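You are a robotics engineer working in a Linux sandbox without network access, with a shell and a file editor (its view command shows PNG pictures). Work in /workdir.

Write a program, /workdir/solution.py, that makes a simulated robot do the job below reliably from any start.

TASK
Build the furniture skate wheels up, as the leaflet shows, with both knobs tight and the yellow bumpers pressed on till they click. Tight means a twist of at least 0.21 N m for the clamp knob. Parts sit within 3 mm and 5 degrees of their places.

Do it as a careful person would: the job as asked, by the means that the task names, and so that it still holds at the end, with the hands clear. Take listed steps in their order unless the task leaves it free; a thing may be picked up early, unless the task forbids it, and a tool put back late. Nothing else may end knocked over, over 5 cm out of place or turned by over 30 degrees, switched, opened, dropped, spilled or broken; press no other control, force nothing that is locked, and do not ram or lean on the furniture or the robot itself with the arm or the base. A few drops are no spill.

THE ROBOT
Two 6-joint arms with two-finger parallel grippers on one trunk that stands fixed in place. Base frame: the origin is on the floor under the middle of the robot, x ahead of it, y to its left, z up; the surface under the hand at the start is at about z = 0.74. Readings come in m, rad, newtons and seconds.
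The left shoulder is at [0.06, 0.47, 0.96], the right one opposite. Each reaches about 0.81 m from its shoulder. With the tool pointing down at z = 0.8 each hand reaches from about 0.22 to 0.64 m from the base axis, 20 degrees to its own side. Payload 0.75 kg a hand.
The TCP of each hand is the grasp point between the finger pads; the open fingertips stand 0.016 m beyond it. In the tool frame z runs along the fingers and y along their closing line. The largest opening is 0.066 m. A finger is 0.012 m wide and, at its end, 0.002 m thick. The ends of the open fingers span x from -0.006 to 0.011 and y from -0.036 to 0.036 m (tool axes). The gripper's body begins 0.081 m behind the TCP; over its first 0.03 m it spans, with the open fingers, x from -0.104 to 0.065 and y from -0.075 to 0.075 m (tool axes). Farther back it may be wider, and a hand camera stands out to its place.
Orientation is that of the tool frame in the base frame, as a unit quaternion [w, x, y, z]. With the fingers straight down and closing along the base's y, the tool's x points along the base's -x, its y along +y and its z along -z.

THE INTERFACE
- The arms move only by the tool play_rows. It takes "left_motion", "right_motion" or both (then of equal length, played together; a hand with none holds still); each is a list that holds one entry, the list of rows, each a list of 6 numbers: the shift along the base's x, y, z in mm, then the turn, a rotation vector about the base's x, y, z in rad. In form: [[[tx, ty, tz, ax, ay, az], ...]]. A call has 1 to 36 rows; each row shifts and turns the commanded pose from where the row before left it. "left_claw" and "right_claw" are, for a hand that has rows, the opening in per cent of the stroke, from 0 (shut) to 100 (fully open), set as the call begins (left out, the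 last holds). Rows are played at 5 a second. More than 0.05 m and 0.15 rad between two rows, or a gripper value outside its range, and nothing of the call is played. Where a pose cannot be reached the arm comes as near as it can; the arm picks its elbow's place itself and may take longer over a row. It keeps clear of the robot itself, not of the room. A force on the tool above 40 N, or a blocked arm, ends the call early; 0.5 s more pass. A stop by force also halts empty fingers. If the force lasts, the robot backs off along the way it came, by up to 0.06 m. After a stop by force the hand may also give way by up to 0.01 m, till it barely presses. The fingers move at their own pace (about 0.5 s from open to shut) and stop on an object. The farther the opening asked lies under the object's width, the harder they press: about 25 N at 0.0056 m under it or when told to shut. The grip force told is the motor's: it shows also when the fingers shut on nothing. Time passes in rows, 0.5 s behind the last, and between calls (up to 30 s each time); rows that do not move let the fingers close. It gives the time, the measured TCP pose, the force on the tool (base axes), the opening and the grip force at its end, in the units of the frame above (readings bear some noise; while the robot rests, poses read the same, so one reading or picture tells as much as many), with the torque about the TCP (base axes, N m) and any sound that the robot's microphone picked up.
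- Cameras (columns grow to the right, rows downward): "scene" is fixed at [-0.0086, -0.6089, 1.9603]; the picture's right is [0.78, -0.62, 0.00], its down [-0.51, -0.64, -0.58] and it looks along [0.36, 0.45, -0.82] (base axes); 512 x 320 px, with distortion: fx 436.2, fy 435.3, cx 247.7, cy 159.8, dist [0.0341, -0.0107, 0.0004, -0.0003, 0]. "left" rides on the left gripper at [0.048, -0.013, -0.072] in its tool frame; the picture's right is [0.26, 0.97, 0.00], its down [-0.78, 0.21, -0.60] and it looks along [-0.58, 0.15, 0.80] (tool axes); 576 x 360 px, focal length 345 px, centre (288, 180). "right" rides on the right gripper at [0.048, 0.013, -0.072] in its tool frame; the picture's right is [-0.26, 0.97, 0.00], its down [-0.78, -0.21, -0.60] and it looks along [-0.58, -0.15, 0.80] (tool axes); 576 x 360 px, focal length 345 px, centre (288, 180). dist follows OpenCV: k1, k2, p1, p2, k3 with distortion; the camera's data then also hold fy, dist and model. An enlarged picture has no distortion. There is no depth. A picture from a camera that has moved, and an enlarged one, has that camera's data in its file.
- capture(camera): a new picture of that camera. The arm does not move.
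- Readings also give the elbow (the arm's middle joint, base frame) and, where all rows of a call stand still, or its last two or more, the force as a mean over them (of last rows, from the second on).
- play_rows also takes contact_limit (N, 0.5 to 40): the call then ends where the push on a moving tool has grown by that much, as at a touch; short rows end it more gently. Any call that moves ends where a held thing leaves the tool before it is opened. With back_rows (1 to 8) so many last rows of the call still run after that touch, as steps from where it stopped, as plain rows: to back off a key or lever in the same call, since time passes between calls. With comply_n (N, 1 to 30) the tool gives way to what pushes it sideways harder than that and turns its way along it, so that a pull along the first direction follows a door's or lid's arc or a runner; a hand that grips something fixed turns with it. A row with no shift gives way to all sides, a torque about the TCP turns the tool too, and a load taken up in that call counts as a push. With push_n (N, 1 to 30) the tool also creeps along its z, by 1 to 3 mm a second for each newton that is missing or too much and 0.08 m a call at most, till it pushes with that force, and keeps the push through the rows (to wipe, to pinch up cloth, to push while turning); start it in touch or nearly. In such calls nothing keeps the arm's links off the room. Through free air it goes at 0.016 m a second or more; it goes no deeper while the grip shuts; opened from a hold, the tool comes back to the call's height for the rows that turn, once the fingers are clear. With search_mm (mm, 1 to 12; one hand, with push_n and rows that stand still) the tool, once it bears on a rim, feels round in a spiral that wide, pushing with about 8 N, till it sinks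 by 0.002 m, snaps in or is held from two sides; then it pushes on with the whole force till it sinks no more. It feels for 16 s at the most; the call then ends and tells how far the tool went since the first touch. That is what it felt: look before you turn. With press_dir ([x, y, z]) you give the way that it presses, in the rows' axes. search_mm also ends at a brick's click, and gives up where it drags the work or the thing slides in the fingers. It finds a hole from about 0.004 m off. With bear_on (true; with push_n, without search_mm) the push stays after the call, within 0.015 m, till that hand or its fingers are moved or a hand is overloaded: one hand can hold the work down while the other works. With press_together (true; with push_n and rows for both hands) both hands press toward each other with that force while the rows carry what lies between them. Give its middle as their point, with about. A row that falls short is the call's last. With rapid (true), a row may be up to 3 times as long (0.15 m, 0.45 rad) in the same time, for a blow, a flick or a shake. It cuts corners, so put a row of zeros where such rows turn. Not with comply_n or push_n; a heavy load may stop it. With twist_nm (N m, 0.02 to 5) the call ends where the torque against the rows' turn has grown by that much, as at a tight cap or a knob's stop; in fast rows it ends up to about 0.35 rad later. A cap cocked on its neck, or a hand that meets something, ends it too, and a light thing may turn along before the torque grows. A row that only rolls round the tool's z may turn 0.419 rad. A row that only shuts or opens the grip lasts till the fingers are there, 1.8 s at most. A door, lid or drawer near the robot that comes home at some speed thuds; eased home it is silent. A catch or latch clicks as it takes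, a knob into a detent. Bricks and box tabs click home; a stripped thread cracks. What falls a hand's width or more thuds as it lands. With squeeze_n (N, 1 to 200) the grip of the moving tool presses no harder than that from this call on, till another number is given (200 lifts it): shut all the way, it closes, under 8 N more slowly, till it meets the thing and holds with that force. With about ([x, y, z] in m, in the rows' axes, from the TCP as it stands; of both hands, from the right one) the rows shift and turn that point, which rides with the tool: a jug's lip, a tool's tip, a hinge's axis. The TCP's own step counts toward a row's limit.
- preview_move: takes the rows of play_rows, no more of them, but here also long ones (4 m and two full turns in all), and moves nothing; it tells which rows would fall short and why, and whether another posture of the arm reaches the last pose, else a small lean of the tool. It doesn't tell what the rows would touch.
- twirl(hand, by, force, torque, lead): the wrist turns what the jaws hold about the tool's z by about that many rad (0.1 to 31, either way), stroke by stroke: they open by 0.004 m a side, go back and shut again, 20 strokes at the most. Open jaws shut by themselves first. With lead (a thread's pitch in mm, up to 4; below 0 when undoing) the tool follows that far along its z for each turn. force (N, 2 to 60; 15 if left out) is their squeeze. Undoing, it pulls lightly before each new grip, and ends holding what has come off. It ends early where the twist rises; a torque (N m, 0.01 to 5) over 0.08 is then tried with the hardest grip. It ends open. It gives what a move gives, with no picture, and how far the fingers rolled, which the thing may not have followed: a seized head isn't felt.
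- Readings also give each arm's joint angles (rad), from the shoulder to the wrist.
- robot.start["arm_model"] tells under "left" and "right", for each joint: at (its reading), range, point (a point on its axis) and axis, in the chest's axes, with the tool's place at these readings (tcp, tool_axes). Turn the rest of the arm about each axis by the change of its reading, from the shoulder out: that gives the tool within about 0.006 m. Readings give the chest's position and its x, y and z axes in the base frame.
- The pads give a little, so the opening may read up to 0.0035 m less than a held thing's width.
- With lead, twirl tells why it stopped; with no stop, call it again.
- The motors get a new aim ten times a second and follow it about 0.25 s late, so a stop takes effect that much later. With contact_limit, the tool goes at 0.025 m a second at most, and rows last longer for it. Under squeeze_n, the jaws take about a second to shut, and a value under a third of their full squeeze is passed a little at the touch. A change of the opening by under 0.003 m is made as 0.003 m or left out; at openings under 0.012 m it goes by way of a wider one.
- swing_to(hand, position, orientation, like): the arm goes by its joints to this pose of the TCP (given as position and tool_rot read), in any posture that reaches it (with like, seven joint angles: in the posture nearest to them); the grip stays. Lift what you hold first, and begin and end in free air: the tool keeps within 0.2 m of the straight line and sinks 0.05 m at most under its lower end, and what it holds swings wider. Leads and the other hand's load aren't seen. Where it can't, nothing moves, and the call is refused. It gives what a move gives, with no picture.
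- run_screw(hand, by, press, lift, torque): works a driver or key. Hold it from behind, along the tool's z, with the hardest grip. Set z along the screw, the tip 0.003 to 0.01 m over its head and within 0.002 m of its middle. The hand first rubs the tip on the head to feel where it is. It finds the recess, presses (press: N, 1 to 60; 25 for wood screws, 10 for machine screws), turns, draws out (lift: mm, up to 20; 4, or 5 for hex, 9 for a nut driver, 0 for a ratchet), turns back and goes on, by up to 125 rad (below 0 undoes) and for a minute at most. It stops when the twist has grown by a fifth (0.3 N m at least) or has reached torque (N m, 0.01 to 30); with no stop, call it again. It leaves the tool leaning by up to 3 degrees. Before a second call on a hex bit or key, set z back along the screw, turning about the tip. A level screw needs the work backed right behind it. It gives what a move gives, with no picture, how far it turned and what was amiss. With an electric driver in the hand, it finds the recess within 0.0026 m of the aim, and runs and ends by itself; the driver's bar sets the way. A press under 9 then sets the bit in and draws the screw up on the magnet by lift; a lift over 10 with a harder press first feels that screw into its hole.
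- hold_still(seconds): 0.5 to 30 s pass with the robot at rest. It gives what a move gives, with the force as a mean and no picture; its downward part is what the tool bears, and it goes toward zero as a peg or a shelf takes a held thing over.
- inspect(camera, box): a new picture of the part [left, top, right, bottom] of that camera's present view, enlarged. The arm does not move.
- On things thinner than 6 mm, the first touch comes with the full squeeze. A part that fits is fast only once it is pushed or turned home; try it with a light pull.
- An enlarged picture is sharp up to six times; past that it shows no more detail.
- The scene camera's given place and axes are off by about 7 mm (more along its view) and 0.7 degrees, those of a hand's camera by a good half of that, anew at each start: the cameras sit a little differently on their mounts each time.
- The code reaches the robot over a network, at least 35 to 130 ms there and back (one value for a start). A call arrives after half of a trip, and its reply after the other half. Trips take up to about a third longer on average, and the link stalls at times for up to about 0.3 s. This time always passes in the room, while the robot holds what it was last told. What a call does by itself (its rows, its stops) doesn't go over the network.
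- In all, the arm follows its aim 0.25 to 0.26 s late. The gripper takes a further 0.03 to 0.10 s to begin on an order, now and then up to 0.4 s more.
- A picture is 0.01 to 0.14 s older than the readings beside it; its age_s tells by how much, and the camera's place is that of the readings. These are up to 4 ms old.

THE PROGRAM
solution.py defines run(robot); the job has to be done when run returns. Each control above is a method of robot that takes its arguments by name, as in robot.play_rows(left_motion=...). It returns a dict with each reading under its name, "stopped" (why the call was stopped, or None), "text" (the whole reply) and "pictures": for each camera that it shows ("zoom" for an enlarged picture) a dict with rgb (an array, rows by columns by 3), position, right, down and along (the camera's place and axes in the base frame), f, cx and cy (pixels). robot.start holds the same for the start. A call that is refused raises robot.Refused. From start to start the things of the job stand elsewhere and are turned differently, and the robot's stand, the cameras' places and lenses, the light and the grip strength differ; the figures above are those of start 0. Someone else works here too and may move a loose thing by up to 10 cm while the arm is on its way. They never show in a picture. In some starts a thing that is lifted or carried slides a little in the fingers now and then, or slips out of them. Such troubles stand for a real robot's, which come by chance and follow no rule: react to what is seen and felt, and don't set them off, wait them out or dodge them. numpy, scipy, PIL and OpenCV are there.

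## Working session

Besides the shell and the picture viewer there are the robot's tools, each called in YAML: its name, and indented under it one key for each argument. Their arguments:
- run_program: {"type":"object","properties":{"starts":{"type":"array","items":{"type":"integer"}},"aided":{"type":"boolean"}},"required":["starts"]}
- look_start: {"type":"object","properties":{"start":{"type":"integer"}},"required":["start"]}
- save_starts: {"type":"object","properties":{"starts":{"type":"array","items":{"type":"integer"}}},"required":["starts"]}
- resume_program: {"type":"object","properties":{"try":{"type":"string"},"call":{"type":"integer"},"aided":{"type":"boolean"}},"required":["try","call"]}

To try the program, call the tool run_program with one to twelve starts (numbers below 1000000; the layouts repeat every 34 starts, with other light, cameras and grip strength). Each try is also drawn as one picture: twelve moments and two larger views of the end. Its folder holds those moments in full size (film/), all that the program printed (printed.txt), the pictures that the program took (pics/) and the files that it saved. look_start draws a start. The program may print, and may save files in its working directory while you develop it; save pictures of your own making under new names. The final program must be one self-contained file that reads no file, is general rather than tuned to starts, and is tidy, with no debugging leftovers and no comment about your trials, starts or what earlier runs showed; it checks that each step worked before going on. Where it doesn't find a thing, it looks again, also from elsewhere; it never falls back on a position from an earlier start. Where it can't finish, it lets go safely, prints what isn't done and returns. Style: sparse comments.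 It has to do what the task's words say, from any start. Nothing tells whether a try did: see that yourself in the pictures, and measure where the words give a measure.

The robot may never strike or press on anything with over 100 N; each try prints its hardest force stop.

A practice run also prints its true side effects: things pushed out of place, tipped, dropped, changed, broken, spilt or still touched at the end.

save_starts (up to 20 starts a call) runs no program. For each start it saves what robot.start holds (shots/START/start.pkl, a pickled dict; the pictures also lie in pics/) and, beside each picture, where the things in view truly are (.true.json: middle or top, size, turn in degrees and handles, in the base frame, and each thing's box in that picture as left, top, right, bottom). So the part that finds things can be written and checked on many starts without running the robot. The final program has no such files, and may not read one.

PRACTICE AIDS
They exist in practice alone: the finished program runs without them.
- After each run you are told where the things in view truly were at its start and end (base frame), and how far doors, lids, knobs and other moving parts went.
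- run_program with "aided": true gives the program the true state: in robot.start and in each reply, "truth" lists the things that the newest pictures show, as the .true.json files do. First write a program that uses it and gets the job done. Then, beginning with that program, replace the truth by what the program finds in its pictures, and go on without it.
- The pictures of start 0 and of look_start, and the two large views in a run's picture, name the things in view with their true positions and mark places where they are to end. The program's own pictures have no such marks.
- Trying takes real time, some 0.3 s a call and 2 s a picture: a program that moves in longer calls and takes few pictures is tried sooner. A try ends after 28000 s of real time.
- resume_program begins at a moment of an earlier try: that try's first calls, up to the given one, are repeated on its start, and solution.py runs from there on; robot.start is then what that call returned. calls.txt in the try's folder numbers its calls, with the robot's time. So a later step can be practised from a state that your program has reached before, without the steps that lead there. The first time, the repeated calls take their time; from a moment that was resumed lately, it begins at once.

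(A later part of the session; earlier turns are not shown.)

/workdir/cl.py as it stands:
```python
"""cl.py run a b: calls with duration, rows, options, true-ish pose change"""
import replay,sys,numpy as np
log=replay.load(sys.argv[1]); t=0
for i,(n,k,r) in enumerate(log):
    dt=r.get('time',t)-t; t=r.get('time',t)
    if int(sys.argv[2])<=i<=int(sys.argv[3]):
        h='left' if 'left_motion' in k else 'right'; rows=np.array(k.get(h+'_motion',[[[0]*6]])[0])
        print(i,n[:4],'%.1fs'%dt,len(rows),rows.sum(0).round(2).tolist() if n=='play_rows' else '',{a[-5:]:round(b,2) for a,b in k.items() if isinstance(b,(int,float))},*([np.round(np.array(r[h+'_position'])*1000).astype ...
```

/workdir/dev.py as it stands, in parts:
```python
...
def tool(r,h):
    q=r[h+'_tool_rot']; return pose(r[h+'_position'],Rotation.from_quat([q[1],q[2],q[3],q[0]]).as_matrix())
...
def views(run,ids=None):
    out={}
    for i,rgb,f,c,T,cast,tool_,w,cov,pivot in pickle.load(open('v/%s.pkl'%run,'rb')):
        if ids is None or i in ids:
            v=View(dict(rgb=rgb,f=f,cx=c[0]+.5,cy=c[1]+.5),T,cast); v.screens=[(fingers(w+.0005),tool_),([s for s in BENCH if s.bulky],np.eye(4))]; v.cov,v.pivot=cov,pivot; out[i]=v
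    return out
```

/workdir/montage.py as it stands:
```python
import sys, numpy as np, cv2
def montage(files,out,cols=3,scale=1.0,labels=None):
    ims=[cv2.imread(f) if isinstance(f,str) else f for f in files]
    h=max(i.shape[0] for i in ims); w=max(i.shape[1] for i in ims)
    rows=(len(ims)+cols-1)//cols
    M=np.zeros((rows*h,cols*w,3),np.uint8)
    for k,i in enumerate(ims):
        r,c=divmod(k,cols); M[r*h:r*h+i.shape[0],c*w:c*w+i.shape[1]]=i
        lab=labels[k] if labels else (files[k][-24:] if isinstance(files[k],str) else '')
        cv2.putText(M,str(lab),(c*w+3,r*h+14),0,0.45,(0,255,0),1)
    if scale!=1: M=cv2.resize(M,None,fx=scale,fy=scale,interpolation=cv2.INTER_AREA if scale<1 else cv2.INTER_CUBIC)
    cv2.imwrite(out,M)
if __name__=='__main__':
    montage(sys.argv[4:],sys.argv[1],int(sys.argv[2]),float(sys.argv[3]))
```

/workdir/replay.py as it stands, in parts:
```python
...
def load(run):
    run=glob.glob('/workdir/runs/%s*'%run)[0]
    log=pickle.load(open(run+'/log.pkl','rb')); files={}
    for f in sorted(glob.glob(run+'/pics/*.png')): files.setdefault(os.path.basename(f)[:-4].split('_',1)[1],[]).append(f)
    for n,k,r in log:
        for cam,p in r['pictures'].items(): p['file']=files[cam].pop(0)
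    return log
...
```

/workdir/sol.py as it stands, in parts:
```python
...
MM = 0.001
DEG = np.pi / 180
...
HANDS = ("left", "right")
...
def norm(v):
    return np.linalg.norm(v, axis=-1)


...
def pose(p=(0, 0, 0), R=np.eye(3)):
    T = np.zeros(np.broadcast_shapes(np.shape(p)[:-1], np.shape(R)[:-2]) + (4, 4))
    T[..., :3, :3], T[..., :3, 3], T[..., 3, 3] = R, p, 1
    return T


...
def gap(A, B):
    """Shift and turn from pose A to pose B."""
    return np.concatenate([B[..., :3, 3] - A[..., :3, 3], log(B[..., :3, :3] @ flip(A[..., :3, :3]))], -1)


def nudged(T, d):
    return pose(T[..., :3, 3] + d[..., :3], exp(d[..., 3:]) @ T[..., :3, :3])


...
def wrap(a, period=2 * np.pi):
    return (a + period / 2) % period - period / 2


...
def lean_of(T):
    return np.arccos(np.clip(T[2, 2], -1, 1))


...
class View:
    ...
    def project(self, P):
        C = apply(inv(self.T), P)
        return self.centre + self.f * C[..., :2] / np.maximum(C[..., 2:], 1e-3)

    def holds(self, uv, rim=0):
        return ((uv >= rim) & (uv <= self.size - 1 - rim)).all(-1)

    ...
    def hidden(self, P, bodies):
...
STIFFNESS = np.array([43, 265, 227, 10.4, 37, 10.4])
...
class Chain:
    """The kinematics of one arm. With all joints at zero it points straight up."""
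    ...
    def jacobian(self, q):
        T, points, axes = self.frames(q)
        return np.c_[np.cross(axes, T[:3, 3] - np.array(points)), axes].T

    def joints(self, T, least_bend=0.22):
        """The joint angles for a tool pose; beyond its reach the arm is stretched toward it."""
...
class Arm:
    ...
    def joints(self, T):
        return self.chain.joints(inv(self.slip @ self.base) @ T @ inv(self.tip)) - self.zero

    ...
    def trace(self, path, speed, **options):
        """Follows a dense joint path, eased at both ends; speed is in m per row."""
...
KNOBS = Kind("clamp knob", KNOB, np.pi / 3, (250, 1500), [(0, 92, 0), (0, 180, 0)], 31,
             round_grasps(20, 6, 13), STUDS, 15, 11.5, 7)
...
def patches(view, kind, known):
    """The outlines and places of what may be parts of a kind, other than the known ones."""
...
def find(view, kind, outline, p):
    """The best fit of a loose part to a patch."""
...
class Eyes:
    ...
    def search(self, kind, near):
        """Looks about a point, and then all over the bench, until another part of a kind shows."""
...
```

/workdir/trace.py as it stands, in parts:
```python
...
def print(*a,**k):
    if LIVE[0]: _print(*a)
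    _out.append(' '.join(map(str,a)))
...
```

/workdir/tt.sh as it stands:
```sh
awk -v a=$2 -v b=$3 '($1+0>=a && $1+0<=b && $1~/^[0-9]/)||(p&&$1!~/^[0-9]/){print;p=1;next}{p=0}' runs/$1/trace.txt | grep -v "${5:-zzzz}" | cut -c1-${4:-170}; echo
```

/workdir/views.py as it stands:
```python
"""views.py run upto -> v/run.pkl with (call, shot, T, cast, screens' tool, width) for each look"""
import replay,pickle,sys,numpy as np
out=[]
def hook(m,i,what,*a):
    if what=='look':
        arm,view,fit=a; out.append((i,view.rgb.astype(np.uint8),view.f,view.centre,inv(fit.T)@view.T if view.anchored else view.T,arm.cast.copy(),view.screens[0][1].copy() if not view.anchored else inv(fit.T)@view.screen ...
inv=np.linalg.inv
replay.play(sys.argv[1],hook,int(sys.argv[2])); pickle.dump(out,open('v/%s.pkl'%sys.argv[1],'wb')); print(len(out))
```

```bash
cd /workdir && sh tt.sh 021_start65 1 22 150 | grep -v "castor\|bumper\|keeper"; sh tt.sh 021_start65 158 180 170 " step " | grep -v "castor\|bumper\|keeper" | head -20; grep -n "STUDY\|found clamp knob sc 0.[6-9]" runs/021_start65/trace.txt | cut -c1-150 | sed -n 1,40p
```

```text
  2   2.8   mount left 0.9189518519087233 [ 0.5  3.  -1.7 -5.   2.4  6.2]
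  4   7.6   mount right 0.8862256037365472 [ 0.1  0.3 -2.9  4.2  6.9 -5.1]
  6  16.5 look left share 0.85 n 432 x [1.6 -32.5 -5.5 3.1 0.9 0.6] sd [0.9 0.5 0.4 0.1 0.2 0.0]
  8  20.7 look left share 0.83 n 195 x [3.2 1.8 -0.1 0.1 -0.1 -0.1] sd [1.1 1.0 0.5 0.2 0.3 0.1]
 10  23.3 look left share 0.90 n 184 x [0.2 -0.6 0.8 -0.1 0.0 -0.0] sd [1.1 1.6 0.3 0.3 0.3 0.1]
 10  23.3   found clamp knob sc 0.52 n 27 shown 1.00 at [-22.6 242.3 6.7] yaw 1 lean 101.3 x [-0.8 3.0 2.8 2.5 9.1 19.8]
 12  25.9 look left share 0.98 n 191 x [-0.6 -0.1 0.2 -0.0 -0.1 -0.1] sd [1.4 0.6 0.4 0.1 0.3 0.1]
 12  25.9   found clamp knob sc 0.50 n 32 shown 1.00 at [61.7 421.9 5.8] yaw 104 lean 178.2 x [-0.6 0.4 0.8 0.9 -1.5 8.3]
 14  29.2 look left share 0.96 n 85 x [0.2 -0.3 0.0 -0.1 -0.1 0.1] sd [1.5 1.6 1.8 0.4 0.4 0.1]
 14  29.2   found clamp knob sc 0.77 n 37 shown 1.00 at [58.2 423.0 -21.0] yaw 28 lean 0.8 x [0.6 0.5 -0.0 0.6 0.6 12.9]
 17  39.7 look right share 0.88 n 436 x [2.2 -17.1 -1.2 3.8 0.6 1.8] sd [1.0 0.5 0.4 0.1 0.2 0.1]
 19  43.9 look right share 0.91 n 221 x [3.2 -1.8 0.3 0.3 0.1 0.0] sd [1.0 0.9 0.5 0.2 0.2 0.1]
 19  43.9   found clamp knob sc 0.48 n 24 shown 1.00 at [-9.3 -268.4 -21.0] yaw -2 lean 0.5 x [0.8 -7.4 0.0 0.5 -0.0 -2.0]
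 21  46.2 look right share 0.99 n 172 x [0.5 0.9 0.3 0.3 -0.1 -0.0] sd [1.3 1.7 0.3 0.4 0.3 0.1]
 21  46.2   found clamp knob sc 0.56 n 29 shown 1.00 at [-2.9 -255.4 -3.1] yaw -94 lean 94.6 x [-1.2 -2.9 0.3 2.6 -0.2 6.4]

160 234.6 look right share 0.83 n 285 x [0.1 -0.1 0.1 -0.0 0.0 -0.0] sd [0.2 0.2 0.2 0.1 0.1 0.1]
160 234.6 PLAN clamp knob [0.0 -85.0 15.0] left cost 2.2 from [58.2 423.0 -21.0] STAGE [-215.0 -60.0 -35.0] lean 19 q [  -4   41   85  -12   41 -142] -> lean 20 q [ -61  
164 247.2 look left share 0.98 n 63 x [-0.0 0.3 0.0 0.1 -0.0 0.1] sd [1.8 0.7 1.5 0.5 0.6 0.1]
164 247.2   refit clamp knob sc 0.85 n 51 shown 1.00 at [58.3 422.3 -21.8] yaw 28 lean 1.2 x [0.3 -0.6 -0.8 0.2 1.2 0.4]
168 252.1   eased miss [-0.6 0.8 1.1 -0.1 0.2 0.2] F [-2.2, -0.1, 2.2] M [-0.03, 0.24, -0.05] w 49.2 tq -0.03
169 253.1   width 0.0304
172 259.1 look left share 1.00 n 15 x [-1.7 0.3 -0.6 0.0 0.3 -0.0] sd [0.8 1.7 1.4 0.5 0.5 0.4]
172 259.1   held clamp knob sc 0.86 n 59 shown 1.00 at [-215.0 -57.8 0.8] yaw -32 lean 1.2 x [0.1 -0.4 1.4 -0.7 -0.0 1.4]
178 267.2 look left share 1.00 n 15 x [-2.3 0.4 -0.3 0.1 0.3 -0.2] sd [0.8 1.7 1.3 0.6 0.5 0.4]
178 267.2   refit clamp knob sc 1.00 n 60 shown 1.00 at [-216.3 -58.6 -36.3] yaw -32 lean 2.2 x [-0.4 0.3 -0.9 2.4 0.7 0.2]
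178 267.2 PLAN clamp knob [0.0 -85.0 15.0] right cost 0.4 from [-216.3 -58.6 -36.3]  lean 17 q [ 53  31 108  17  24 151] -> lean 15 q [ 35  47  64  10  54 154]

21: 14  29.2   found clamp knob sc 0.77 n 37 shown 1.00 at [58.2 423.0 -21.0] yaw 28 lean 0.8 x [0.6 0.5 -0.0 0.6 0.6 12.9]
267:366 643.4 STUDY clamp knob 3 rank -0.21 n 5 at [50.5 83.0 21.3] yaw -160 lean 173.6 afloat -6.2 []
286:386 675.8 STUDY clamp knob 1 []
292:396 696.5 STUDY clamp knob 2 []
298:406 715.0 STUDY clamp knob 3 []
307:419 745.2 STUDY clamp knob 1 []
324:441 795.0   found clamp knob sc 0.71 n 28 shown 1.00 at [65.5 -101.5 6.5] yaw 33 lean 15.0 x [-2.6 -2.0 0.8 14.0 5.6 -12.4]
330:451 812.5 STUDY clamp knob 3 rank 0.30 n 47 at [50.4 -94.3 8.1] yaw 150 lean 31.4 afloat 2.7 []
348:471 849.4 STUDY clamp knob 1 []
363:491 887.5 STUDY clamp knob 2 rank -0.24 n 7 at [58.1 80.6 21.3] yaw 86 lean 170.9 afloat -6.8 []
365:494 898.6   found clamp knob sc 0.61 n 13 shown 0.52 at [-58.6 116.2 21.9] yaw -15 lean 88.1 x [1.1 -3.6 1.5 -1.0 -3.8 4.9]
371:504 919.4 STUDY clamp knob 0 []
383:513 942.3   found clamp knob sc 0.71 n 13 shown 1.00 at [-59.9 81.1 4.6] yaw 30 lean 2.1 x [-11.4 -2.1 -0.4 1.3 1.7 15.4]
392:523 965.2 STUDY clamp knob 2 []
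397:531 983.5 STUDY clamp knob 3 []
401:537 994.4 STUDY clamp knob 3 rank -0.25 n 6 at [55.8 -88.0 20.4] yaw -7 lean 174.8 afloat -7.0 []
412:550 1023.2 STUDY clamp knob 0 []
432:575 1071.3 STUDY clamp knob 3 []
435:577 1075.0 STUDY clamp knob 0 []
443:583 1087.0   found clamp knob sc 0.66 n 24 shown 1.00 at [64.3 -90.2 16.7] yaw -113 lean 92.0 x [0.4 -3.9 -0.0 -0.2 -0.8 -13.5]
450:591 1101.6 STUDY clamp knob 3 rank 0.33 n 62 at [32.5 -101.6 5.8] yaw 82 lean 35.4 afloat -0.2 []
459:605 1127.1 STUDY clamp knob 0 []
474:625 1164.2 STUDY clamp knob 1 []
479:632 1181.0   found clamp knob sc 0.68 n 23 shown 1.00 at [65.2 88.8 16.5] yaw 85 lean 91.4 x [-3.6 1.4 -0.0 0.5 -0.5 5.9]
486:636 1189.2   found clamp knob sc 0.64 n 24 shown 0.96 at [63.4 -80.6 15.8] yaw 108 lean 89.0 x [2.9 4.2 0.1 2.9 0.9 7.8]
492:646 1207.0 STUDY clamp knob 2 rank 0.33 n 35 at [70.9 -59.1 7.3] yaw -173 lean 54.8 afloat -1.3 []
503:658 1235.1 STUDY clamp knob 2 []
509:668 1253.9 STUDY clamp knob 0 []
515:678 1274.9 STUDY clamp knob 2 []
535:706 1332.9 STUDY clamp knob 0 []
543:719 1359.9 STUDY clamp knob 1 []
546:721 1362.5   found clamp knob sc 0.63 n 22 shown 1.00 at [53.8 -102.0 18.3] yaw 0 lean 96.3 x [-2.3 0.9 0.1 -0.0 4.3 0.1]
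552:731 1380.8 STUDY clamp knob 2 rank 0.00 n 10 at [55.9 -85.9 27.9] yaw -60 lean 169.7 afloat -0.5 []
560:737 1394.1   found clamp knob sc 0.66 n 29 shown 1.00 at [60.0 -92.1 19.3] yaw -99 lean 83.4 x [0.4 -5.5 0.4 -10.8 -7.7 -8.4]
571:750 1415.6   found clamp knob sc 0.60 n 23 shown 1.00 at [61.4 88.1 15.8] yaw 103 lean 88.3 x [0.4 2.3 0.3 3.5 1.4 2.3]
578:761 1437.9 STUDY clamp knob 2 []
583:768 1454.5   found clamp knob sc 0.67 n 22 shown 1.00 at [61.0 87.8 15.8] yaw 91 lean 89.2 x [-2.4 0.7 0.0 2.8 0.3 -8.7]
589:772 1463.0   found clamp knob sc 0.66 n 24 shown 0.95 at [64.2 -80.4 15.9] yaw 110 lean 88.8 x [5.6 5.9 0.2 3.0 1.3 9.1]
595:782 1480.8 STUDY clamp knob 1 []
611:801 1519.9   found clamp knob sc 0.60 n 25 shown 1.00 at [54.4 80.4 15.6] yaw -78 lean 88.0 x [1.0 1.7 0.2 -3.9 -1.1 1.8]
```

```bash
cd /workdir && (OMP_NUM_THREADS=1 timeout 500 python3 views.py 021_start65 640 2>&1 | tail -2); cat > t.py <<'E'
from dev import *
V=views('021_start65'); p=np.array([-51,-453,-21])*MM; ims=[]
for i,v in V.items():
    uv=v.project(p)
    if v.holds(uv,10) and not v.hidden(p[None],v.screens[:1])[0]:
        r=['(%.0f %.0f l%.0f s%.2f n%.0f sh%.1f)'%(f.T[0,3]*1000,f.T[1,3]*1000,lean_of(f.T)/DEG,f.score,f.count,f.shown) for f in [find(v,KNOBS,o,q) for o,q in patches(v,KNOBS,[]) if norm(q-p)<.05]]
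        print(i,uv.round(),r)
        x,y=np.clip(uv.astype(int),50,v.size-51); c=v.rgb[y-50:y+50,x-50:x+50]; m=v.maps['black'][y-50:y+50,x-50:x+50]
        ims.append(cv2.resize(np.vstack([255*(c[:,:,::-1]/255)**.7,np.dstack([m*255]*3)]).astype(np.uint8),None,fx=2,fy=2))
cv2.imwrite('v/m.png',np.hstack(ims[:7]))
E
OMP_NUM_THREADS=1 python3 t.py | head -20
```

```text
DIVERGED at 90
24
19 [500.  71.] []
23 [379. 177.] []
25 [491. 316.] ['(-71 -451 l94 s0.48 n29 sh1.0)', '(-14 -464 l94 s0.39 n20 sh1.0)']
31 [314.  88.] []
```

```bash
cd /workdir && python3 - <<'E'
import glob,re
for f in sorted(glob.glob('runs/019*/trace.txt')+glob.glob('runs/02*/trace.txt')):
    o=[];cur=None;e=None;up=[]
    for l in open(f):
        m=re.search(r'(eased|twist|stroke) miss \[(.*?)\] F \[(.*?)\]',l)
        if not m: continue
        z=float(m.group(2).split()[2]); fz=float(m.group(3).split(',')[2])
        if m.group(1)=='eased': e=z;cur=None
        elif m.group(1)=='stroke': up.append(e-z)
        else:
            if cur is None: cur=[e,z,fz,0];o.append(cur)
            cur[1]=min(cur[1],z);cur[2]=min(cur[2],fz);cur[3]+=1
    print(f[5:16],'strokes rise max %.1f'%max(up or [0]),'|',' '.join('e%.1f rise%.1f F%.0f n%d;'%(c[0],c[0]-c[1],c[2],c[3]) for c in o)[:150])
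E
```

```text
019_start38 strokes rise max 0.8 | e-1.4 rise0.0 F-5 n8; e-1.4 rise0.0 F-5 n14;
019_start45 strokes rise max 2.2 | e2.3 rise2.6 F-13 n15; e0.4 rise3.8 F-11 n15; e-0.5 rise9.1 F-10 n15; e-1.7 rise0.3 F-13 n9; e-1.2 rise-0.1 F-1 n18; e-1.9 rise-0.4 F-6 n4;
019_start46 strokes rise max 0.7 | e0.1 rise0.0 F-8 n13; e-1.6 rise0.0 F-1 n9;
019_start51 strokes rise max 0.1 | e-1.2 rise-0.5 F-0 n14;
019_start57 strokes rise max 0.6 | e-1.8 rise0.2 F-1 n10; e3.2 rise2.8 F-18 n18; e1.6 rise1.0 F-12 n18; e-2.0 rise-1.4 F-5 n5;
019_start60 strokes rise max 3.7 | e-0.7 rise0.1 F-4 n9; e-0.5 rise0.4 F-10 n8; e0.4 rise1.3 F-11 n18; e1.5 rise-0.3 F-6 n5;
020_start44 strokes rise max 5.7 | e-1.7 rise0.0 F-11 n18; e-1.6 rise7.2 F-10 n10;
020_start48 strokes rise max 0.0 | e0.2 rise-0.1 F-4 n17; e0.3 rise0.8 F-10 n19;
020_start49 strokes rise max 1.8 | e2.2 rise3.0 F-11 n12; e0.6 rise-0.8 F-4 n6; e-0.9 rise6.4 F-12 n17;
020_start50 strokes rise max 1.0 | e1.2 rise1.3 F-8 n12; e-0.7 rise-0.3 F-9 n9; e0.0 rise0.4 F-4 n12;
020_start55 strokes rise max 3.1 | e-0.8 rise-0.1 F-6 n12; e-1.2 rise0.0 F-6 n17;
020_start63 strokes rise max 3.5 | e-1.0 rise0.0 F-5 n9; e0.1 rise0.5 F-10 n9; e0.1 rise0.7 F-12 n9; e-2.0 rise-1.0 F-7 n9; e-0.7 rise-0.5 F-10 n8; e-1.3 rise0.2 F-12 n11;
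021_start52 strokes rise max 0.2 | e-0.6 rise4.6 F-15 n6; e4.5 rise10.9 F-14 n18; e-0.0 rise-1.7 F-5 n3; e-1.3 rise-0.1 F-3 n2; e-0.2 rise-0.1 F-5 n3; e-0.4 rise-0.3 F-2 n4; e-0.5 rise-
021_start54 strokes rise max 5.3 | e3.7 rise4.1 F-15 n15; e-2.5 rise2.6 F-14 n36; e-1.5 rise0.7 F-14 n20;
021_start56 strokes rise max 3.5 | e3.2 rise-0.9 F-7 n12; e-0.7 rise-0.7 F-3 n8;
021_start58 strokes rise max 0.0 | e-1.6 rise0.0 F-7 n16; e0.3 rise1.3 F-8 n18; e-0.8 rise0.4 F-0 n4;
021_start59 strokes rise max 8.1 | e-0.1 rise3.0 F-11 n3; e-0.3 rise2.3 F-10 n2; e-1.3 rise-0.5 F-9 n6; e0.7 rise1.7 F-12 n4; e-1.4 rise0.3 F-12 n7; e1.3 rise0.1 F-7 n15;
021_start62 strokes rise max 4.7 | e-0.2 rise0.3 F-9 n11; e-0.6 rise1.2 F-8 n18; e-1.2 rise-1.3 F-8 n3;
021_start64 strokes rise max 1.9 | e-0.1 rise-0.4 F-10 n12; e-1.2 rise1.2 F-3 n5; e3.5 rise0.4 F-12 n13;
021_start65 strokes rise max 4.4 | e-0.9 rise0.5 F-13 n11;
021_start66 strokes rise max 0.4 | e-1.1 rise-0.2 F2 n15; e-1.1 rise-0.2 F-7 n18;
021_start67 strokes rise max 0.0 | e4.7 rise-0.8 F-9 n3; e1.8 rise-0.6 F-8 n11;
```

```bash
cd /workdir && python3 - <<'E'
import glob,re
for f in ['runs/021_start59','runs/020_start44','runs/021_start54','runs/021_start56']:
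    o=''
    for l in open(f+'/trace.txt'):
        if ' sweep ' in l: o+='\n'+' '.join(l.split()[2:5])+': '
        m=re.search(r'(eased|twist|stroke) miss \[(.*?)\] F \[(.*?)\]',l)
        if not m: continue
        z=float(m.group(2).split()[2]); fz=float(m.group(3).split(',')[2])
        if m.group(1)=='eased': e=z
        elif m.group(1)=='stroke': o+='%.0f>%.0f(%.0f) '%(-e,-z,fz)
    print(f[5:],'\n'.join(x[:420] for x in o.split('\n')))
E
sh tt.sh 021_start59 320 340 150; python3 cl.py 021_start59 322 337 | cut -c1-190
```

```text
021_start59 
sweep right 120: -3>1(-6) -0>-3(-9) -1>-1(-7) 0>0(-6) 0>0(-5) -1>1(-3) -1>-1(-7) 2>1(-5) 1>3(-2) -2>-2(-7) -0>0(-2) 2>2(-5) 2>1(-4) 1>-2(-7) 2>2(-4) 1>-5(-1) 1>5(-6) -0>-0(-1) -3>5(-4) 1>3(-0) -2>-0(1) -2>-3(-3) 3>-2(-1) 
sweep left 120: -0>-1(1) 0>-0(0) -1>-2(0) 0>-1(2) -1>-2(-0) -1>-3(0) 1>-1(-0) -0>-3(0) -2>-2(0) 1>-2(-0) 0>-2(1) -2>-2(-0) -3>-2(-0) -2>-2(-0) 1>0(4) -1>-2(-0) 1>1(2) -2>-2(0) 0>-1(0) 
020_start44 
sweep right 120: -3>-5(-2) 0>-0(1) 0>-1(2) -0>-7(-0) 0>-1(2) 2>0(2) 2>-0(1) 0>-0(2) 1>-1(1) 0>-1(1) 1>-1(2) 1>-0(1) 0>0(2) 0>-1(3) -0>-2(2) -0>-2(1) 0>-0(2) -0>-1(3) -1>-0(-4) 
sweep left 180: 0>2(-9) 0>3(-3) 1>4(-8) 2>5(-0) 1>4(-7) -0>4(-2) 2>4(-9) -1>5(-9) -1>4(-9) 2>5(-1) -3>3(-7) 3>5(-7) -1>-2(2) 
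021_start54 
sweep right 120: 2>-4(1) 1>1(7) 0>-3(-4) -4>-4(-5) -1>-2(-2) 1>-1(-3) -3>-0(-4) 2>3(-2) 2>1(-3) 1>-2(-7) -2>-4(-9) -0>-0(-5) 1>4(2) -0>0(-3) 0>1(-6) -0>-0(-5) -2>-4(-9) -2>2(-3) -1>-2(-3) 
sweep left 120: -4>-2(-5) 2>-1(-0) -5>-0(-5) 2>4(-3) -2>-1(-8) 1>-1(-7) -3>-3(-6) 2>1(-8) 1>2(-5) -1>-0(-8) -1>0(-6) -4>-8(-1) 1>0(-8) -1>0(-8) 2>2(-6) 2>-0(-8) -2>1(-8) 2>1(-7) 
021_start56 
sweep right 40: -1>-4(-0) 1>1(4) 1>-2(3) 1>0(2) 0>0(2) -1>-2(3) 1>-0(3) 1>0(3) 0>-0(2) 1>-1(4) 0>-1(0) -0>-1(4) 1>-1(3) 1>1(2) -1>-2(5) 0>-0(4) -2>-3(4) -0>-1(4) -2>-3(2) -1>-2(4) -2>-3(3) 1>-0(7) -0>-1(5) -6>-5(1) -3>0(5) -0>-2(5) -1>-3(4) -1>-2(5) -1>-2(5) -1>-3(4) 0>-1(5) -0>-1(5) -2>-4(5) 1>-0(5) 1>-1(6) -1>-4(6) -2>-4(6) 0>-2(7) -1>-2(6) -0>-3(6) -2>-2(6) -1>-1(7) -6>-11(-0) -7>-8(4) -0>-4(6) -4>-5(3) -2>-3(6) 0
sweep left 60: -1>-6(-1) 2>1(5) 2>1(4) 1>1(2) 1>1(2) 1>1(4) 1>1(8) 2>1(3) 2>2(3) 1>1(3) 1>2(2) 2>1(4) 1>-1(2) 2>2(3) -1>-1(0) 2>2(4) 0>-0(0) 2>1(2) -0>-1(2) 0>0(0) 1>2(2) 0>0(2) 1>2(2) 0>-0(0) 2>2(1) 2>3(2) 0>0(1) 1>-1(0) 1>1(0) 0>0(0) 2>2(1) 0>0(1) -0>0(2) 1>-0(-0) 1>-1(-0) -1>-2(-1) 1>0(-2) 
324 531.1   eased miss [-0.6 -0.7 -1.0 -0.6 0.4 0.3] F [4.2, 3.0, 4.2] M [-0.27, 0.17, -0.01] w 45.9 tq -0.01
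326 ! stopped in row 5 (right hand): the force on the tool passed its limit  []
326 535.3   stroke miss [1.6 -1.7 4.7 -0.0 -0.1 -95.1] F [-0.5, -1.4, -1.1] M [0.0, 0.3, -0.05] w 30.0 tq -0.06
332 541.8   eased miss [0.5 0.6 -0.1 -0.7 -0.4 -0.1] F [-3.8, -3.0, 3.1] M [-0.24, 0.17, 0.01] w 45.9 tq 0.00
334 543.6   twist miss [-0.9 -0.4 -3.1 -0.5 -0.3 0.1] F [-26.8, -21.1, -11.2] M [0.09, -0.16, 0.05] w 29.7 tq 0.06
335 544.4   twist miss [-0.9 -0.1 -1.0 -0.1 -0.3 0.3] F [23.4, 16.7, -10.9] M [-0.05, 0.27, 0.04] w 29.7 tq 0.03
336 ! stopped in row 1 (right hand): the force on the tool passed its limit  []
336 545.4   twist miss [-1.3 0.1 0.0 -0.3 -0.3 -0.5] F [5.7, 4.6, 1.4] M [0.2, -0.17, -0.04] w 29.7 tq -0.04

322 play 1.0s 2 [-0.63, -2.7, -6.0, -0.01, 0.01, -0.0] {} [ 536 -101  826] F [6.9, 5.3, 3.2] M [-0.27, 0.22, 0.0] w 0.0459 
323 play 1.0s 2 [-0.54, -0.41, -6.0, -0.0, 0.0, 0.0] {} [ 535 -102  822] F [-7.2, -5.1, 2.2] M [-0.23, 0.08, 0.02] w 0.0459 
324 play 1.0s 2 [0.26, 0.16, -3.18, 0.0, -0.0, -0.0] {} [ 536 -101  819] F [4.2, 3.0, 4.2] M [-0.27, 0.17, -0.01] w 0.0459 
325 play 2.0s 1 [0.0, 0.0, 0.0, 0.0, 0.0, 0.0] {'eze_n': 12, '_claw': 0.0} [ 534 -102  814] F [-15.4, -11.0, 0.7] M [0.23, -0.23, -0.01] w 0.03 
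326 play 2.2s 17 [1.12, 1.92, 12.39, 0.15, -0.0, -2.09] {'st_nm': 0.15} [ 535 -102  814] F [-0.5, -1.4, -1.1] M [0.0, 0.3, -0.05] w 0.03 stopped in row 5 (right hand): the force on the to
327 play 1.0s 1 [0.0, 0.0, 0.0, 0.0, 0.0, 0.0] {'eze_n': 200, '_claw': 69.7} [ 534 -102  816] F [-16.8, -12.0, -1.1] M [0.21, -0.25, -0.01] w 0.0459 
328 play 1.6s 5 [5.8, 4.51, 21.53, 0.01, -0.03, 0.42] {} [541 -95 840] F [-19.7, -14.1, -0.6] M [0.11, -0.31, -0.03] w 0.0459 
329 play 1.0s 2 [-4.59, -4.71, -6.0, -0.02, 0.03, 0.0] {} [ 536 -100  833] F [7.0, 4.9, 3.1] M [-0.25, 0.19, 0.01] w 0.0459 
330 play 0.9s 2 [-0.97, -0.66, -6.0, -0.0, 0.0, 0.0] {} [ 536 -101  830] F [-1.2, -0.1, 2.7] M [-0.3, 0.18, 0.0] w 0.0459 
331 play 1.0s 2 [-2.13, 1.88, -6.0, -0.0, 0.0, 0.0] {} [ 536 -101  825] F [3.2, 2.5, 3.3] M [-0.29, 0.17, -0.01] w 0.0459 
332 play 1.0s 2 [-0.69, -0.11, -6.0, -0.0, 0.0, 0.0] {} [ 534 -102  818] F [-3.8, -3.0, 3.1] M [-0.24, 0.17, 0.01] w 0.0459 
333 play 1.0s 1 [0.0, 0.0, 0.0, 0.0, 0.0, 0.0] {'eze_n': 200, '_claw': 0.0} [ 534 -102  818] F [-20.0, -14.9, 1.9] M [0.26, -0.24, 0.01] w 0.0297 
334 play 0.8s 1 [8.43, 4.65, 23.57, 0.03, -0.04, -0.07] {} [ 536 -101  821] F [-26.8, -21.1, -11.2] M [0.09, -0.16, 0.05] w 0.0297 
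335 play 0.8s 1 [1.09, 0.79, 12.58, 0.02, -0.01, -0.06] {} [ 536 -101  819] F [23.4, 16.7, -10.9] M [-0.05, 0.27, 0.04] w 0.0297 
336 play 1.0s 1 [0.06, 0.02, 0.03, 0.0, 0.0, -0.06] {} [ 537 -101  818] F [5.7, 4.6, 1.4] M [0.2, -0.17, -0.04] w 0.0297 stopped in row 1 (right hand): the force on the to
337 play 1.0s 1 [0.0, 0.0, 0.0, 0.0, 0.0, 0.0] {'eze_n': 200, '_claw': 69.7} [ 537 -101  818] F [8.2, 6.6, 1.0] M [-0.05, 0.24, -0.02] w 0.0455 
```

View /workdir/v/m.png

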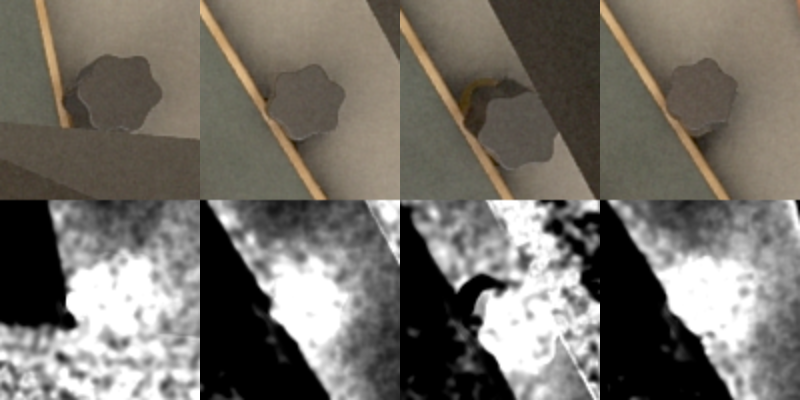

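```bash
cd /workdir && cat lag.py | head -40; cat jointlog.py | head -30
```

```text
from dev import *
import replay,sys
def lags(run,upto=10000):
    log=replay.load(run); st=log[0][2]; out={h:[] for h in HANDS}
    ch={h:Chain(st['arm_model'][h],st['chest position']) for h in HANDS}
    cmd={h:pose(tool(st,h)[:3,3],np.diag([-1.,1,-1])) for h in HANDS}; dirn={h:np.zeros(6) for h in HANDS}; lastq={h:ch[h].joints(tool(st,h)) for h in HANDS}
    for i,(n,k,r) in enumerate(log[:upto]):
        if n!='play_rows': continue
        h='left' if 'left_motion' in k else 'right'; rows=np.array(k[h+'_motion'][0])/(1000,1000,1000,1,1,1); Q=[ch[h].joints(cmd[h])]
        for row in rows: cmd[h]=nudged(cmd[h],row); Q.append(ch[h].joints(cmd[h]))
        q=ch[h].joints(tool(r,h)); Q=np.array(Q)
        if r['stopped']: cmd[h]=tool(r,h); continue
        tail=wrap(Q[-1]-Q[max(0,len(Q)-5)]); mono=(np.sign(np.diff(Q[-5:],axis=0))==np.sign(tail)).all(0)
        out[h].append((i,q,wrap(Q[-1]-q),np.where(mono&(abs(tail)>0.03),np.sign(tail),0),r[h+'_gripper_width']))
    return out
if __name__=='__main__':
  for run in sys.argv[1:]:
    for h,L in lags(run).items():
        if len(L)<10: continue
        q,lag,d=(np.array([l[k] for l in L]) for k in (1,2,3)); s=run[-8:]+' '+h
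        for j in range(6):
            up,dn=lag[d[:,j]>0,j]*1000,lag[d[:,j]<0,j]*1000
            f=lambda x:'%.0f(%.0f)'%(np.median(x),1.48*np.median(abs(x-np.median(x)))) if len(x) else '-'
            s+=' | j%d +%s -%s'%(j+1,f(up),f(dn))
        print(s)
from dev import *
import replay
def commands(log,side):
    st=log[0][2]; ch=Chain(st['arm_model'][side],st['chest position']); C=tool(st,side); out=[]
    for i,(n,k,r) in enumerate(log):
        if n=='play_rows' and side+'_motion' in k:
            cs=[]
            for row in k[side+'_motion'][0]: C=nudged(C,np.array(row)/(1000,1000,1000,1,1,1)); cs.append(ch.joints(C))
            out.append((i,np.array(cs),ch.joints(tool(r,side)),r))
            if r['stopped']: C=tool(r,side)
    return out
```

```bash
cd /workdir && cat > t.py <<'E'
from dev import *
import replay,sys
np.set_printoptions(precision=1,suppress=True,linewidth=200)
def states(run):
    log=replay.load(run); st=log[0][2]; out={h:[] for h in HANDS}
    ch={h:Chain(st['arm_model'][h],st['chest position']) for h in HANDS}
    cmd={h:pose(tool(st,h)[:3,3],np.diag([-1.,1,-1])) for h in HANDS}; seg={h:0 for h in HANDS}
    for i,(n,k,r) in enumerate(log):
        if n!='play_rows': continue
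        h='left' if 'left_motion' in k else 'right'; rows=np.array(k[h+'_motion'][0])/(1000,1000,1000,1,1,1)
        for row in rows: cmd[h]=nudged(cmd[h],row)
        if r['stopped']: cmd[h]=tool(r,h); seg[h]+=1; continue
        if 'push_n' in k or 'out of reach' in r['text']: seg[h]+=1; continue
        q=ch[h].joints(tool(r,h),0); W=np.r_[r[h+'_force'],r[h+'_wrist_torque']]
        out[h].append((i,seg[h],q,wrap(ch[h].joints(cmd[h],0)-q),-W@ch[h].jacobian(q),r[h+'_gripper_width'],gap(tool(r,h),cmd[h]),ch[h]))
    return out
if __name__=='__main__':
  for run in sys.argv[1:]:
    for h,L in states(run).items():
        # consecutive differences during knob strokes
        D=[(b[3]-a[3],b[4]-a[4],b[6]-a[6],a[2],a[7]) for a,b in zip(L,L[1:]) if a[1]==b[1] and b[0]-a[0]==1 and abs(a[2]-b[2])[:3].max()<.25 and (abs(a[5]-.046)<.0012 or abs(b[5]-.046)<.0012)]
        if len(D)<20: continue
        dq,dt=np.array([d[0] for d in D]),np.array([d[1] for d in D])
        K=np.array([np.median(dt[abs(dq[:,j])>.004,j]/dq[abs(dq[:,j])>.004,j]) for j in range(6)])
        res=np.array([(d[4].jacobian(d[3])@(d[0]-d[1]/STIFFNESS))[2] for d in D])*1000
        free=np.array([l[4] for l in L if abs(l[5]-.046)<.0012])
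        print(run,h,len(D),'K',K,'z resid rms %.1f vs raw %.1f'%(res.std(),np.std([d[2][2] for d in D])*1000),'tau2 pct',np.percentile(free[:,1],[3,50,97]),'tau3',np.percentile(free[:,2],[3,50,97]))
E
OMP_NUM_THREADS=1 python3 t.py 021_start59 021_start52 020_start44 021_start56 021_start54 021_start66 2>&1 | head -20; cp t.py states.py
```

```text
021_start59 left 70 K [178.4  38.2 -23.    4.5  31.4   2.6] z resid rms 11.8 vs raw 3.4 tau2 pct [-2.3 -0.8  2.5] tau3 [-4.4 -1.8  3.2]
021_start59 right 157 K [ 77.4  23.1 -33.8  -0.6 139.9   0.8] z resid rms 17.0 vs raw 4.2 tau2 pct [-3.1  0.1  2.9] tau3 [-5.  -0.4  3.8]
021_start52 left 319 K [252.2  48.8   8.1  12.8  18.5   1.5] z resid rms 17.8 vs raw 2.7 tau2 pct [-3.8 -1.3  2.9] tau3 [-4.9 -1.9  2.8]
021_start52 right 67 K [  67.   202.4 -179.     0.   284.4    3.8] z resid rms 9.7 vs raw 2.5 tau2 pct [-2.6  0.2  2.4] tau3 [-3.2  1.5  4.3]
020_start44 left 68 K [ -29.7   33.8 -125.8   -1.7  141.3    3.4] z resid rms 18.5 vs raw 4.1 tau2 pct [-2.6  0.5  2.1] tau3 [-2.5  2.   4.9]
020_start44 right 64 K [286.3   5.5  -5.4  19.9  16.3   2.2] z resid rms 13.1 vs raw 4.1 tau2 pct [-3.1 -2.1  2.7] tau3 [-5.2 -4.   3. ]
021_start56 left 133 K [ 130.8 -121.4  141.1    9.9 -109.1   -0.1] z resid rms 14.4 vs raw 3.1 tau2 pct [-2.8 -1.5  2.1] tau3 [-4.7 -3.   2.8]
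021_start56 right 261 K [263.7  43.7  -6.6   2.3  55.8  -1.1] z resid rms 18.1 vs raw 2.7 tau2 pct [-3.  -1.5  2.6] tau3 [-5.1 -3.1  3. ]
021_start54 left 129 K [115.2  -3.9  64.2  18.2 -14.7  -0.5] z resid rms 17.1 vs raw 5.3 tau2 pct [-2.8 -0.3  2.6] tau3 [-4.7 -1.   3.1]
021_start54 right 105 K [110.3 101.9 -35.9  -3.6  91.8   2.8] z resid rms 14.7 vs raw 4.1 tau2 pct [-2.9 -0.1  2.4] tau3 [-4.8 -0.4  3. ]
021_start66 left 82 K [ 196.4 -142.2   76.4   -5.1    2.     1.6] z resid rms 18.9 vs raw 3.6 tau2 pct [-3.  -0.5  2.6] tau3 [-5.  -1.3  3.8]
021_start66 right 66 K [ 91.2  94.6  65.6  21.3 208.   -1.2] z resid rms 16.4 vs raw 4.0 tau2 pct [-3.6 -0.7  2.4] tau3 [-5.7 -1.3  3.7]
```

```bash
cd /workdir && cat > t.py <<'E'
from states import *
run,h,a,b=sys.argv[1],sys.argv[2],int(sys.argv[3]),int(sys.argv[4])
log=replay.load(run); last=None
for l in states(run)[h]:
    if a<=l[0]<=b and last is not None:
        k=log[l[0]][1]; r=log[l[0]][2]
        print(l[0],'s%d'%l[1],'n%2d'%len(k[h+'_motion'][0]),'w%.0f'%(l[5]*1000),'z%.0f'%(r[h+'_position'][2]*1000),'lagz %5.1f'%(l[6][2]*1000),'dq23 %4.0f %4.0f'%tuple((l[2]-last[2])[1:3]*1000),'lag23 %4.0f %4.0f'%tuple(l[3][1:3]*1000),'tau23 %4.1f %4.1f'%tuple(l[4][1:3]),'Fz',r[h+'_force'][2])
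    last=l
E
python3 t.py 021_start59 right 222 262; echo; python3 t.py 021_start52 left 600 636
```

```text
222 s0 n 2 w46 z833 lagz   5.3 dq23    0   -1 lag23  -19   20 tau23  1.5  1.4 Fz 2.0
223 s0 n 2 w46 z828 lagz   4.2 dq23   -0   17 lag23  -15   15 tau23  3.0  2.9 Fz 3.3
224 s0 n 2 w46 z822 lagz   7.2 dq23   -2   24 lag23  -10   -2 tau23  2.0  3.2 Fz 0.7
225 s0 n 1 w30 z826 lagz   3.6 dq23    2  -15 lag23  -12   13 tau23  3.8  3.4 Fz 4.6
226 s0 n17 w30 z827 lagz  12.8 dq23   13  -27 lag23  -16   -9 tau23 -6.9 -7.9 Fz -5.7
227 s0 n 1 w46 z827 lagz  13.0 dq23   -0    1 lag23  -16  -11 tau23  2.4  4.2 Fz 0.0
228 s0 n17 w46 z837 lagz   5.1 dq23   -2  -34 lag23   -6   -3 tau23 -2.4 -3.9 Fz -0.5
229 s0 n 2 w46 z834 lagz   2.4 dq23    1    8 lag23   -5    3 tau23  0.8 -0.4 Fz 2.3
230 s0 n 2 w46 z828 lagz   2.3 dq23    3   14 lag23   -4    1 tau23  2.4  2.1 Fz 3.2
231 s0 n 2 w46 z825 lagz   2.3 dq23    1    8 lag23   -3   -1 tau23  2.5  1.6 Fz 4.0
232 s0 n 1 w30 z819 lagz   7.8 dq23   17  -15 lag23  -20   15 tau23  5.5  4.9 Fz 6.2
233 s0 n17 w30 z822 lagz  16.9 dq23  -21   33 lag23  -15  -24 tau23 -9.0 -8.8 Fz -9.1
234 s0 n 1 w46 z824 lagz  15.5 dq23    1   -5 lag23  -16  -19 tau23 -2.6 -2.5 Fz -2.8
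235 s0 n17 w46 z837 lagz   5.1 dq23    6  -58 lag23  -14   13 tau23  1.6  2.0 Fz 1.5
236 s0 n 2 w46 z830 lagz   5.6 dq23   -0   21 lag23  -12    5 tau23  2.1  2.4 Fz 1.7
237 s0 n 2 w46 z828 lagz   1.7 dq23   -1    8 lag23   -7   10 tau23  1.4  0.4 Fz 3.2
238 s0 n 2 w46 z823 lagz   3.1 dq23    3   13 lag23   -7    4 tau23  2.0  2.2 Fz 2.0
239 s0 n 1 w30 z821 lagz   4.7 dq23    1    4 lag23   -8    1 tau23  2.6  2.1 Fz 3.2
240 s0 n17 w30 z824 lagz  14.9 dq23  -12   18 lag23  -12  -25 tau23 -7.4 -8.0 Fz -6.6
241 s0 n 1 w46 z827 lagz  12.2 dq23    0   -9 lag23  -12  -16 tau23  2.2  3.9 Fz 0.0
242 s0 n17 w46 z837 lagz   4.1 dq23   -5  -28 lag23    1  -14 tau23 -2.9 -5.0 Fz -0.3
243 s0 n 2 w46 z829 lagz   6.6 dq23   12    3 lag23   -9   -3 tau23  2.6  3.1 Fz 2.3
244 s0 n 2 w46 z826 lagz   4.5 dq23    1    7 lag23   -7   -0 tau23  2.7  2.9 Fz 2.6
245 s0 n 2 w46 z824 lagz   4.2 dq23    9  -12 lag23  -15   16 tau23 -3.1 -5.1 Fz -0.2
246 s0 n 1 w30 z824 lagz   4.5 dq23    4   -7 lag23  -19   23 tau23  6.7  6.4 Fz 7.1
247 s0 n17 w30 z825 lagz  13.2 dq23  -37   71 lag23    4  -50 tau23 -5.4 -5.3 Fz -5.7
248 s0 n 1 w46 z825 lagz  13.3 dq23   -0    1 lag23    4  -51 tau23  0.1  1.2 Fz -1.2
249 s0 n17 w46 z836 lagz   4.8 dq23   12  -62 lag23   -0  -15 tau23  1.0  0.4 Fz 1.9
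250 s0 n 2 w46 z832 lagz   2.7 dq23   11   -8 lag23   -8    7 tau23  0.4 -0.4 Fz 1.3
251 s0 n 2 w46 z824 lagz   5.0 dq23    0   27 lag23   -4   -8 tau23  2.1  2.3 Fz 2.1
252 s0 n 1 w30 z824 lagz   5.2 dq23   -1    4 lag23   -3  -11 tau23  0.6 -0.8 Fz 2.6
253 s0 n17 w30 z825 lagz  13.2 dq23  -23   45 lag23    7  -55 tau23 -5.1 -5.6 Fz -4.7
254 s0 n 1 w46 z826 lagz  12.5 dq23    1   -5 lag23    5  -50 tau23 -1.4 -1.0 Fz -1.7
255 s0 n17 w46 z836 lagz   4.6 dq23   18  -72 lag23   -5   -4 tau23 -2.9 -4.9 Fz -0.4
256 s0 n 2 w46 z832 lagz   2.8 dq23    5    3 lag23   -7    6 tau23  2.8  2.6 Fz 3.3
257 s0 n 2 w46 z825 lagz   3.2 dq23   -0   22 lag23   -3   -3 tau23  2.5  2.3 Fz 3.1
258 s0 n 2 w46 z822 lagz   4.2 dq23    6   -0 lag23   -7    1 tau23 -3.0 -5.0 Fz -0.2
259 s0 n 1 w30 z822 lagz   4.1 dq23    1   -2 lag23   -8    3 tau23 -2.4 -4.5 Fz 0.6
260 s0 n17 w30 z826 lagz  12.2 dq23  -30   52 lag23    7  -52 tau23 -4.6 -5.7 Fz -3.3
261 s0 n 1 w46 z829 lagz   9.1 dq23    1  -11 lag23    6  -41 tau23 -2.8 -4.2 Fz -1.1
262 s0 n17 w46 z836 lagz   4.4 dq23   24  -75 lag23  -11    8 tau23 -2.8 -4.9 Fz -0.1

600 s0 n10 w46 z821 lagz   4.0 dq23    8  -30 lag23    1   -9 tau23 -2.2 -4.6 Fz 1.2
601 s0 n 2 w46 z820 lagz   0.8 dq23    1    3 lag23    4   -8 tau23 -0.0 -1.4 Fz 1.7
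602 s0 n 2 w46 z815 lagz   2.4 dq23    2   11 lag23    5  -17 tau23  1.6  1.0 Fz 2.3
603 s0 n 1 w30 z814 lagz   4.1 dq23    8  -13 lag23   -3   -4 tau23 -1.9 -4.6 Fz 2.1
604 s0 n10 w30 z811 lagz   7.2 dq23  -23   45 lag23  -14   11 tau23 -2.9 -5.5 Fz 1.0
605 s0 n 1 w46 z813 lagz   4.7 dq23   -1   -5 lag23  -13   15 tau23  0.4 -0.8 Fz 2.4
606 s0 n10 w46 z820 lagz   5.2 dq23    5  -21 lag23    9  -29 tau23 -2.2 -4.6 Fz 1.1
608 s0 n 2 w46 z818 lagz   4.1 dq23    2    3 lag23   10  -29 tau23 -1.4 -4.2 Fz 2.5
609 s0 n 1 w30 z818 lagz   3.9 dq23    8  -17 lag23    2  -12 tau23 -2.2 -4.8 Fz 1.6
611 s1 n 1 w46 z819 lagz  -1.6 dq23  -58  107 lag23   -3   12 tau23 -2.3 -4.3 Fz 0.1
612 s1 n 3 w46 z830 lagz  -4.4 dq23   58 -140 lag23    2   10 tau23 -2.7 -4.8 Fz 0.3
613 s1 n 2 w46 z827 lagz  -7.5 dq23    2    3 lag23    5   11 tau23  2.6  2.3 Fz 2.9
614 s1 n 2 w46 z822 lagz  -8.4 dq23    2    9 lag23    9    7 tau23  2.1  1.8 Fz 2.5
615 s1 n 2 w46 z813 lagz  -3.9 dq23   17   -5 lag23   -2   16 tau23 -2.4 -4.8 Fz 1.7
616 s1 n 1 w30 z813 lagz  -3.9 dq23    2   -3 lag23   -3   19 tau23 -1.1 -3.0 Fz 1.9
617 s1 n 1 w30 z812 lagz  26.2 dq23  -19   37 lag23  -52   29 tau23 -0.8  3.0 Fz -5.9
618 s1 n 1 w30 z812 lagz  26.1 dq23  -22   45 lag23  -48   20 tau23 -0.7  3.3 Fz -5.8
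619 s1 n 1 w30 z812 lagz  26.1 dq23  -14   26 lag23  -49   25 tau23 -4.7 -0.8 Fz -9.1
620 s1 n 1 w30 z812 lagz  26.2 dq23  -15   31 lag23  -47   19 tau23 -1.4  3.0 Fz -6.9
621 s1 n 1 w30 z811 lagz  26.5 dq23   -7   13 lag23  -51   27 tau23 -1.2  3.4 Fz -6.9
622 s1 n 1 w30 z811 lagz  26.7 dq23  -10   21 lag23  -49   22 tau23 -1.6  3.2 Fz -7.4
623 s1 n 1 w30 z811 lagz  26.7 dq23   -7   14 lag23  -48   20 tau23 -1.7  2.6 Fz -6.9
624 s1 n 1 w30 z811 lagz  26.7 dq23   -2    4 lag23  -50   25 tau23 -3.1  1.6 Fz -8.7
625 s1 n 1 w30 z810 lagz  26.7 dq23   -1    3 lag23  -51   26 tau23 -2.0  2.8 Fz -7.8
626 s1 n 1 w30 z810 lagz  26.8 dq23   -4   10 lag23  -47   17 tau23 -2.6  3.1 Fz -9.5
627 s1 n 1 w30 z810 lagz  26.9 dq23   -1    4 lag23  -45   10 tau23 -4.6  1.7 Fz -12.7
628 s1 n 1 w30 z810 lagz  26.0 dq23    2   -6 lag23  -44   11 tau23 -8.5 -4.1 Fz -14.1
629 s1 n 1 w30 z810 lagz  25.8 dq23   -1    1 lag23  -38   -1 tau23 -9.0 -4.9 Fz -14.3
630 s1 n 1 w30 z821 lagz  20.3 dq23    3  -41 lag23  -30    6 tau23 -10.1 -9.9 Fz -10.4
631 s1 n 1 w30 z819 lagz  -2.3 dq23    2    7 lag23    2    5 tau23  3.3  2.8 Fz 3.7
632 s1 n 1 w30 z819 lagz   3.7 dq23   10  -21 lag23    4  -17 tau23 -4.7 -6.4 Fz -2.4
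633 s1 n 1 w30 z819 lagz   3.7 dq23   16  -31 lag23    2  -13 tau23 -4.5 -6.6 Fz -1.7
634 s1 n 1 w30 z819 lagz   3.7 dq23   14  -27 lag23    5  -19 tau23 -5.5 -7.0 Fz -3.3
635 s1 n 1 w46 z823 lagz  -0.4 dq23    0  -12 lag23    4   -7 tau23 -2.2 -4.4 Fz 0.5
636 s1 n 5 w46 z864 lagz  21.9 dq23    7 -145 lag23  -62   56 tau23 -3.4 -1.3 Fz -6.1
```

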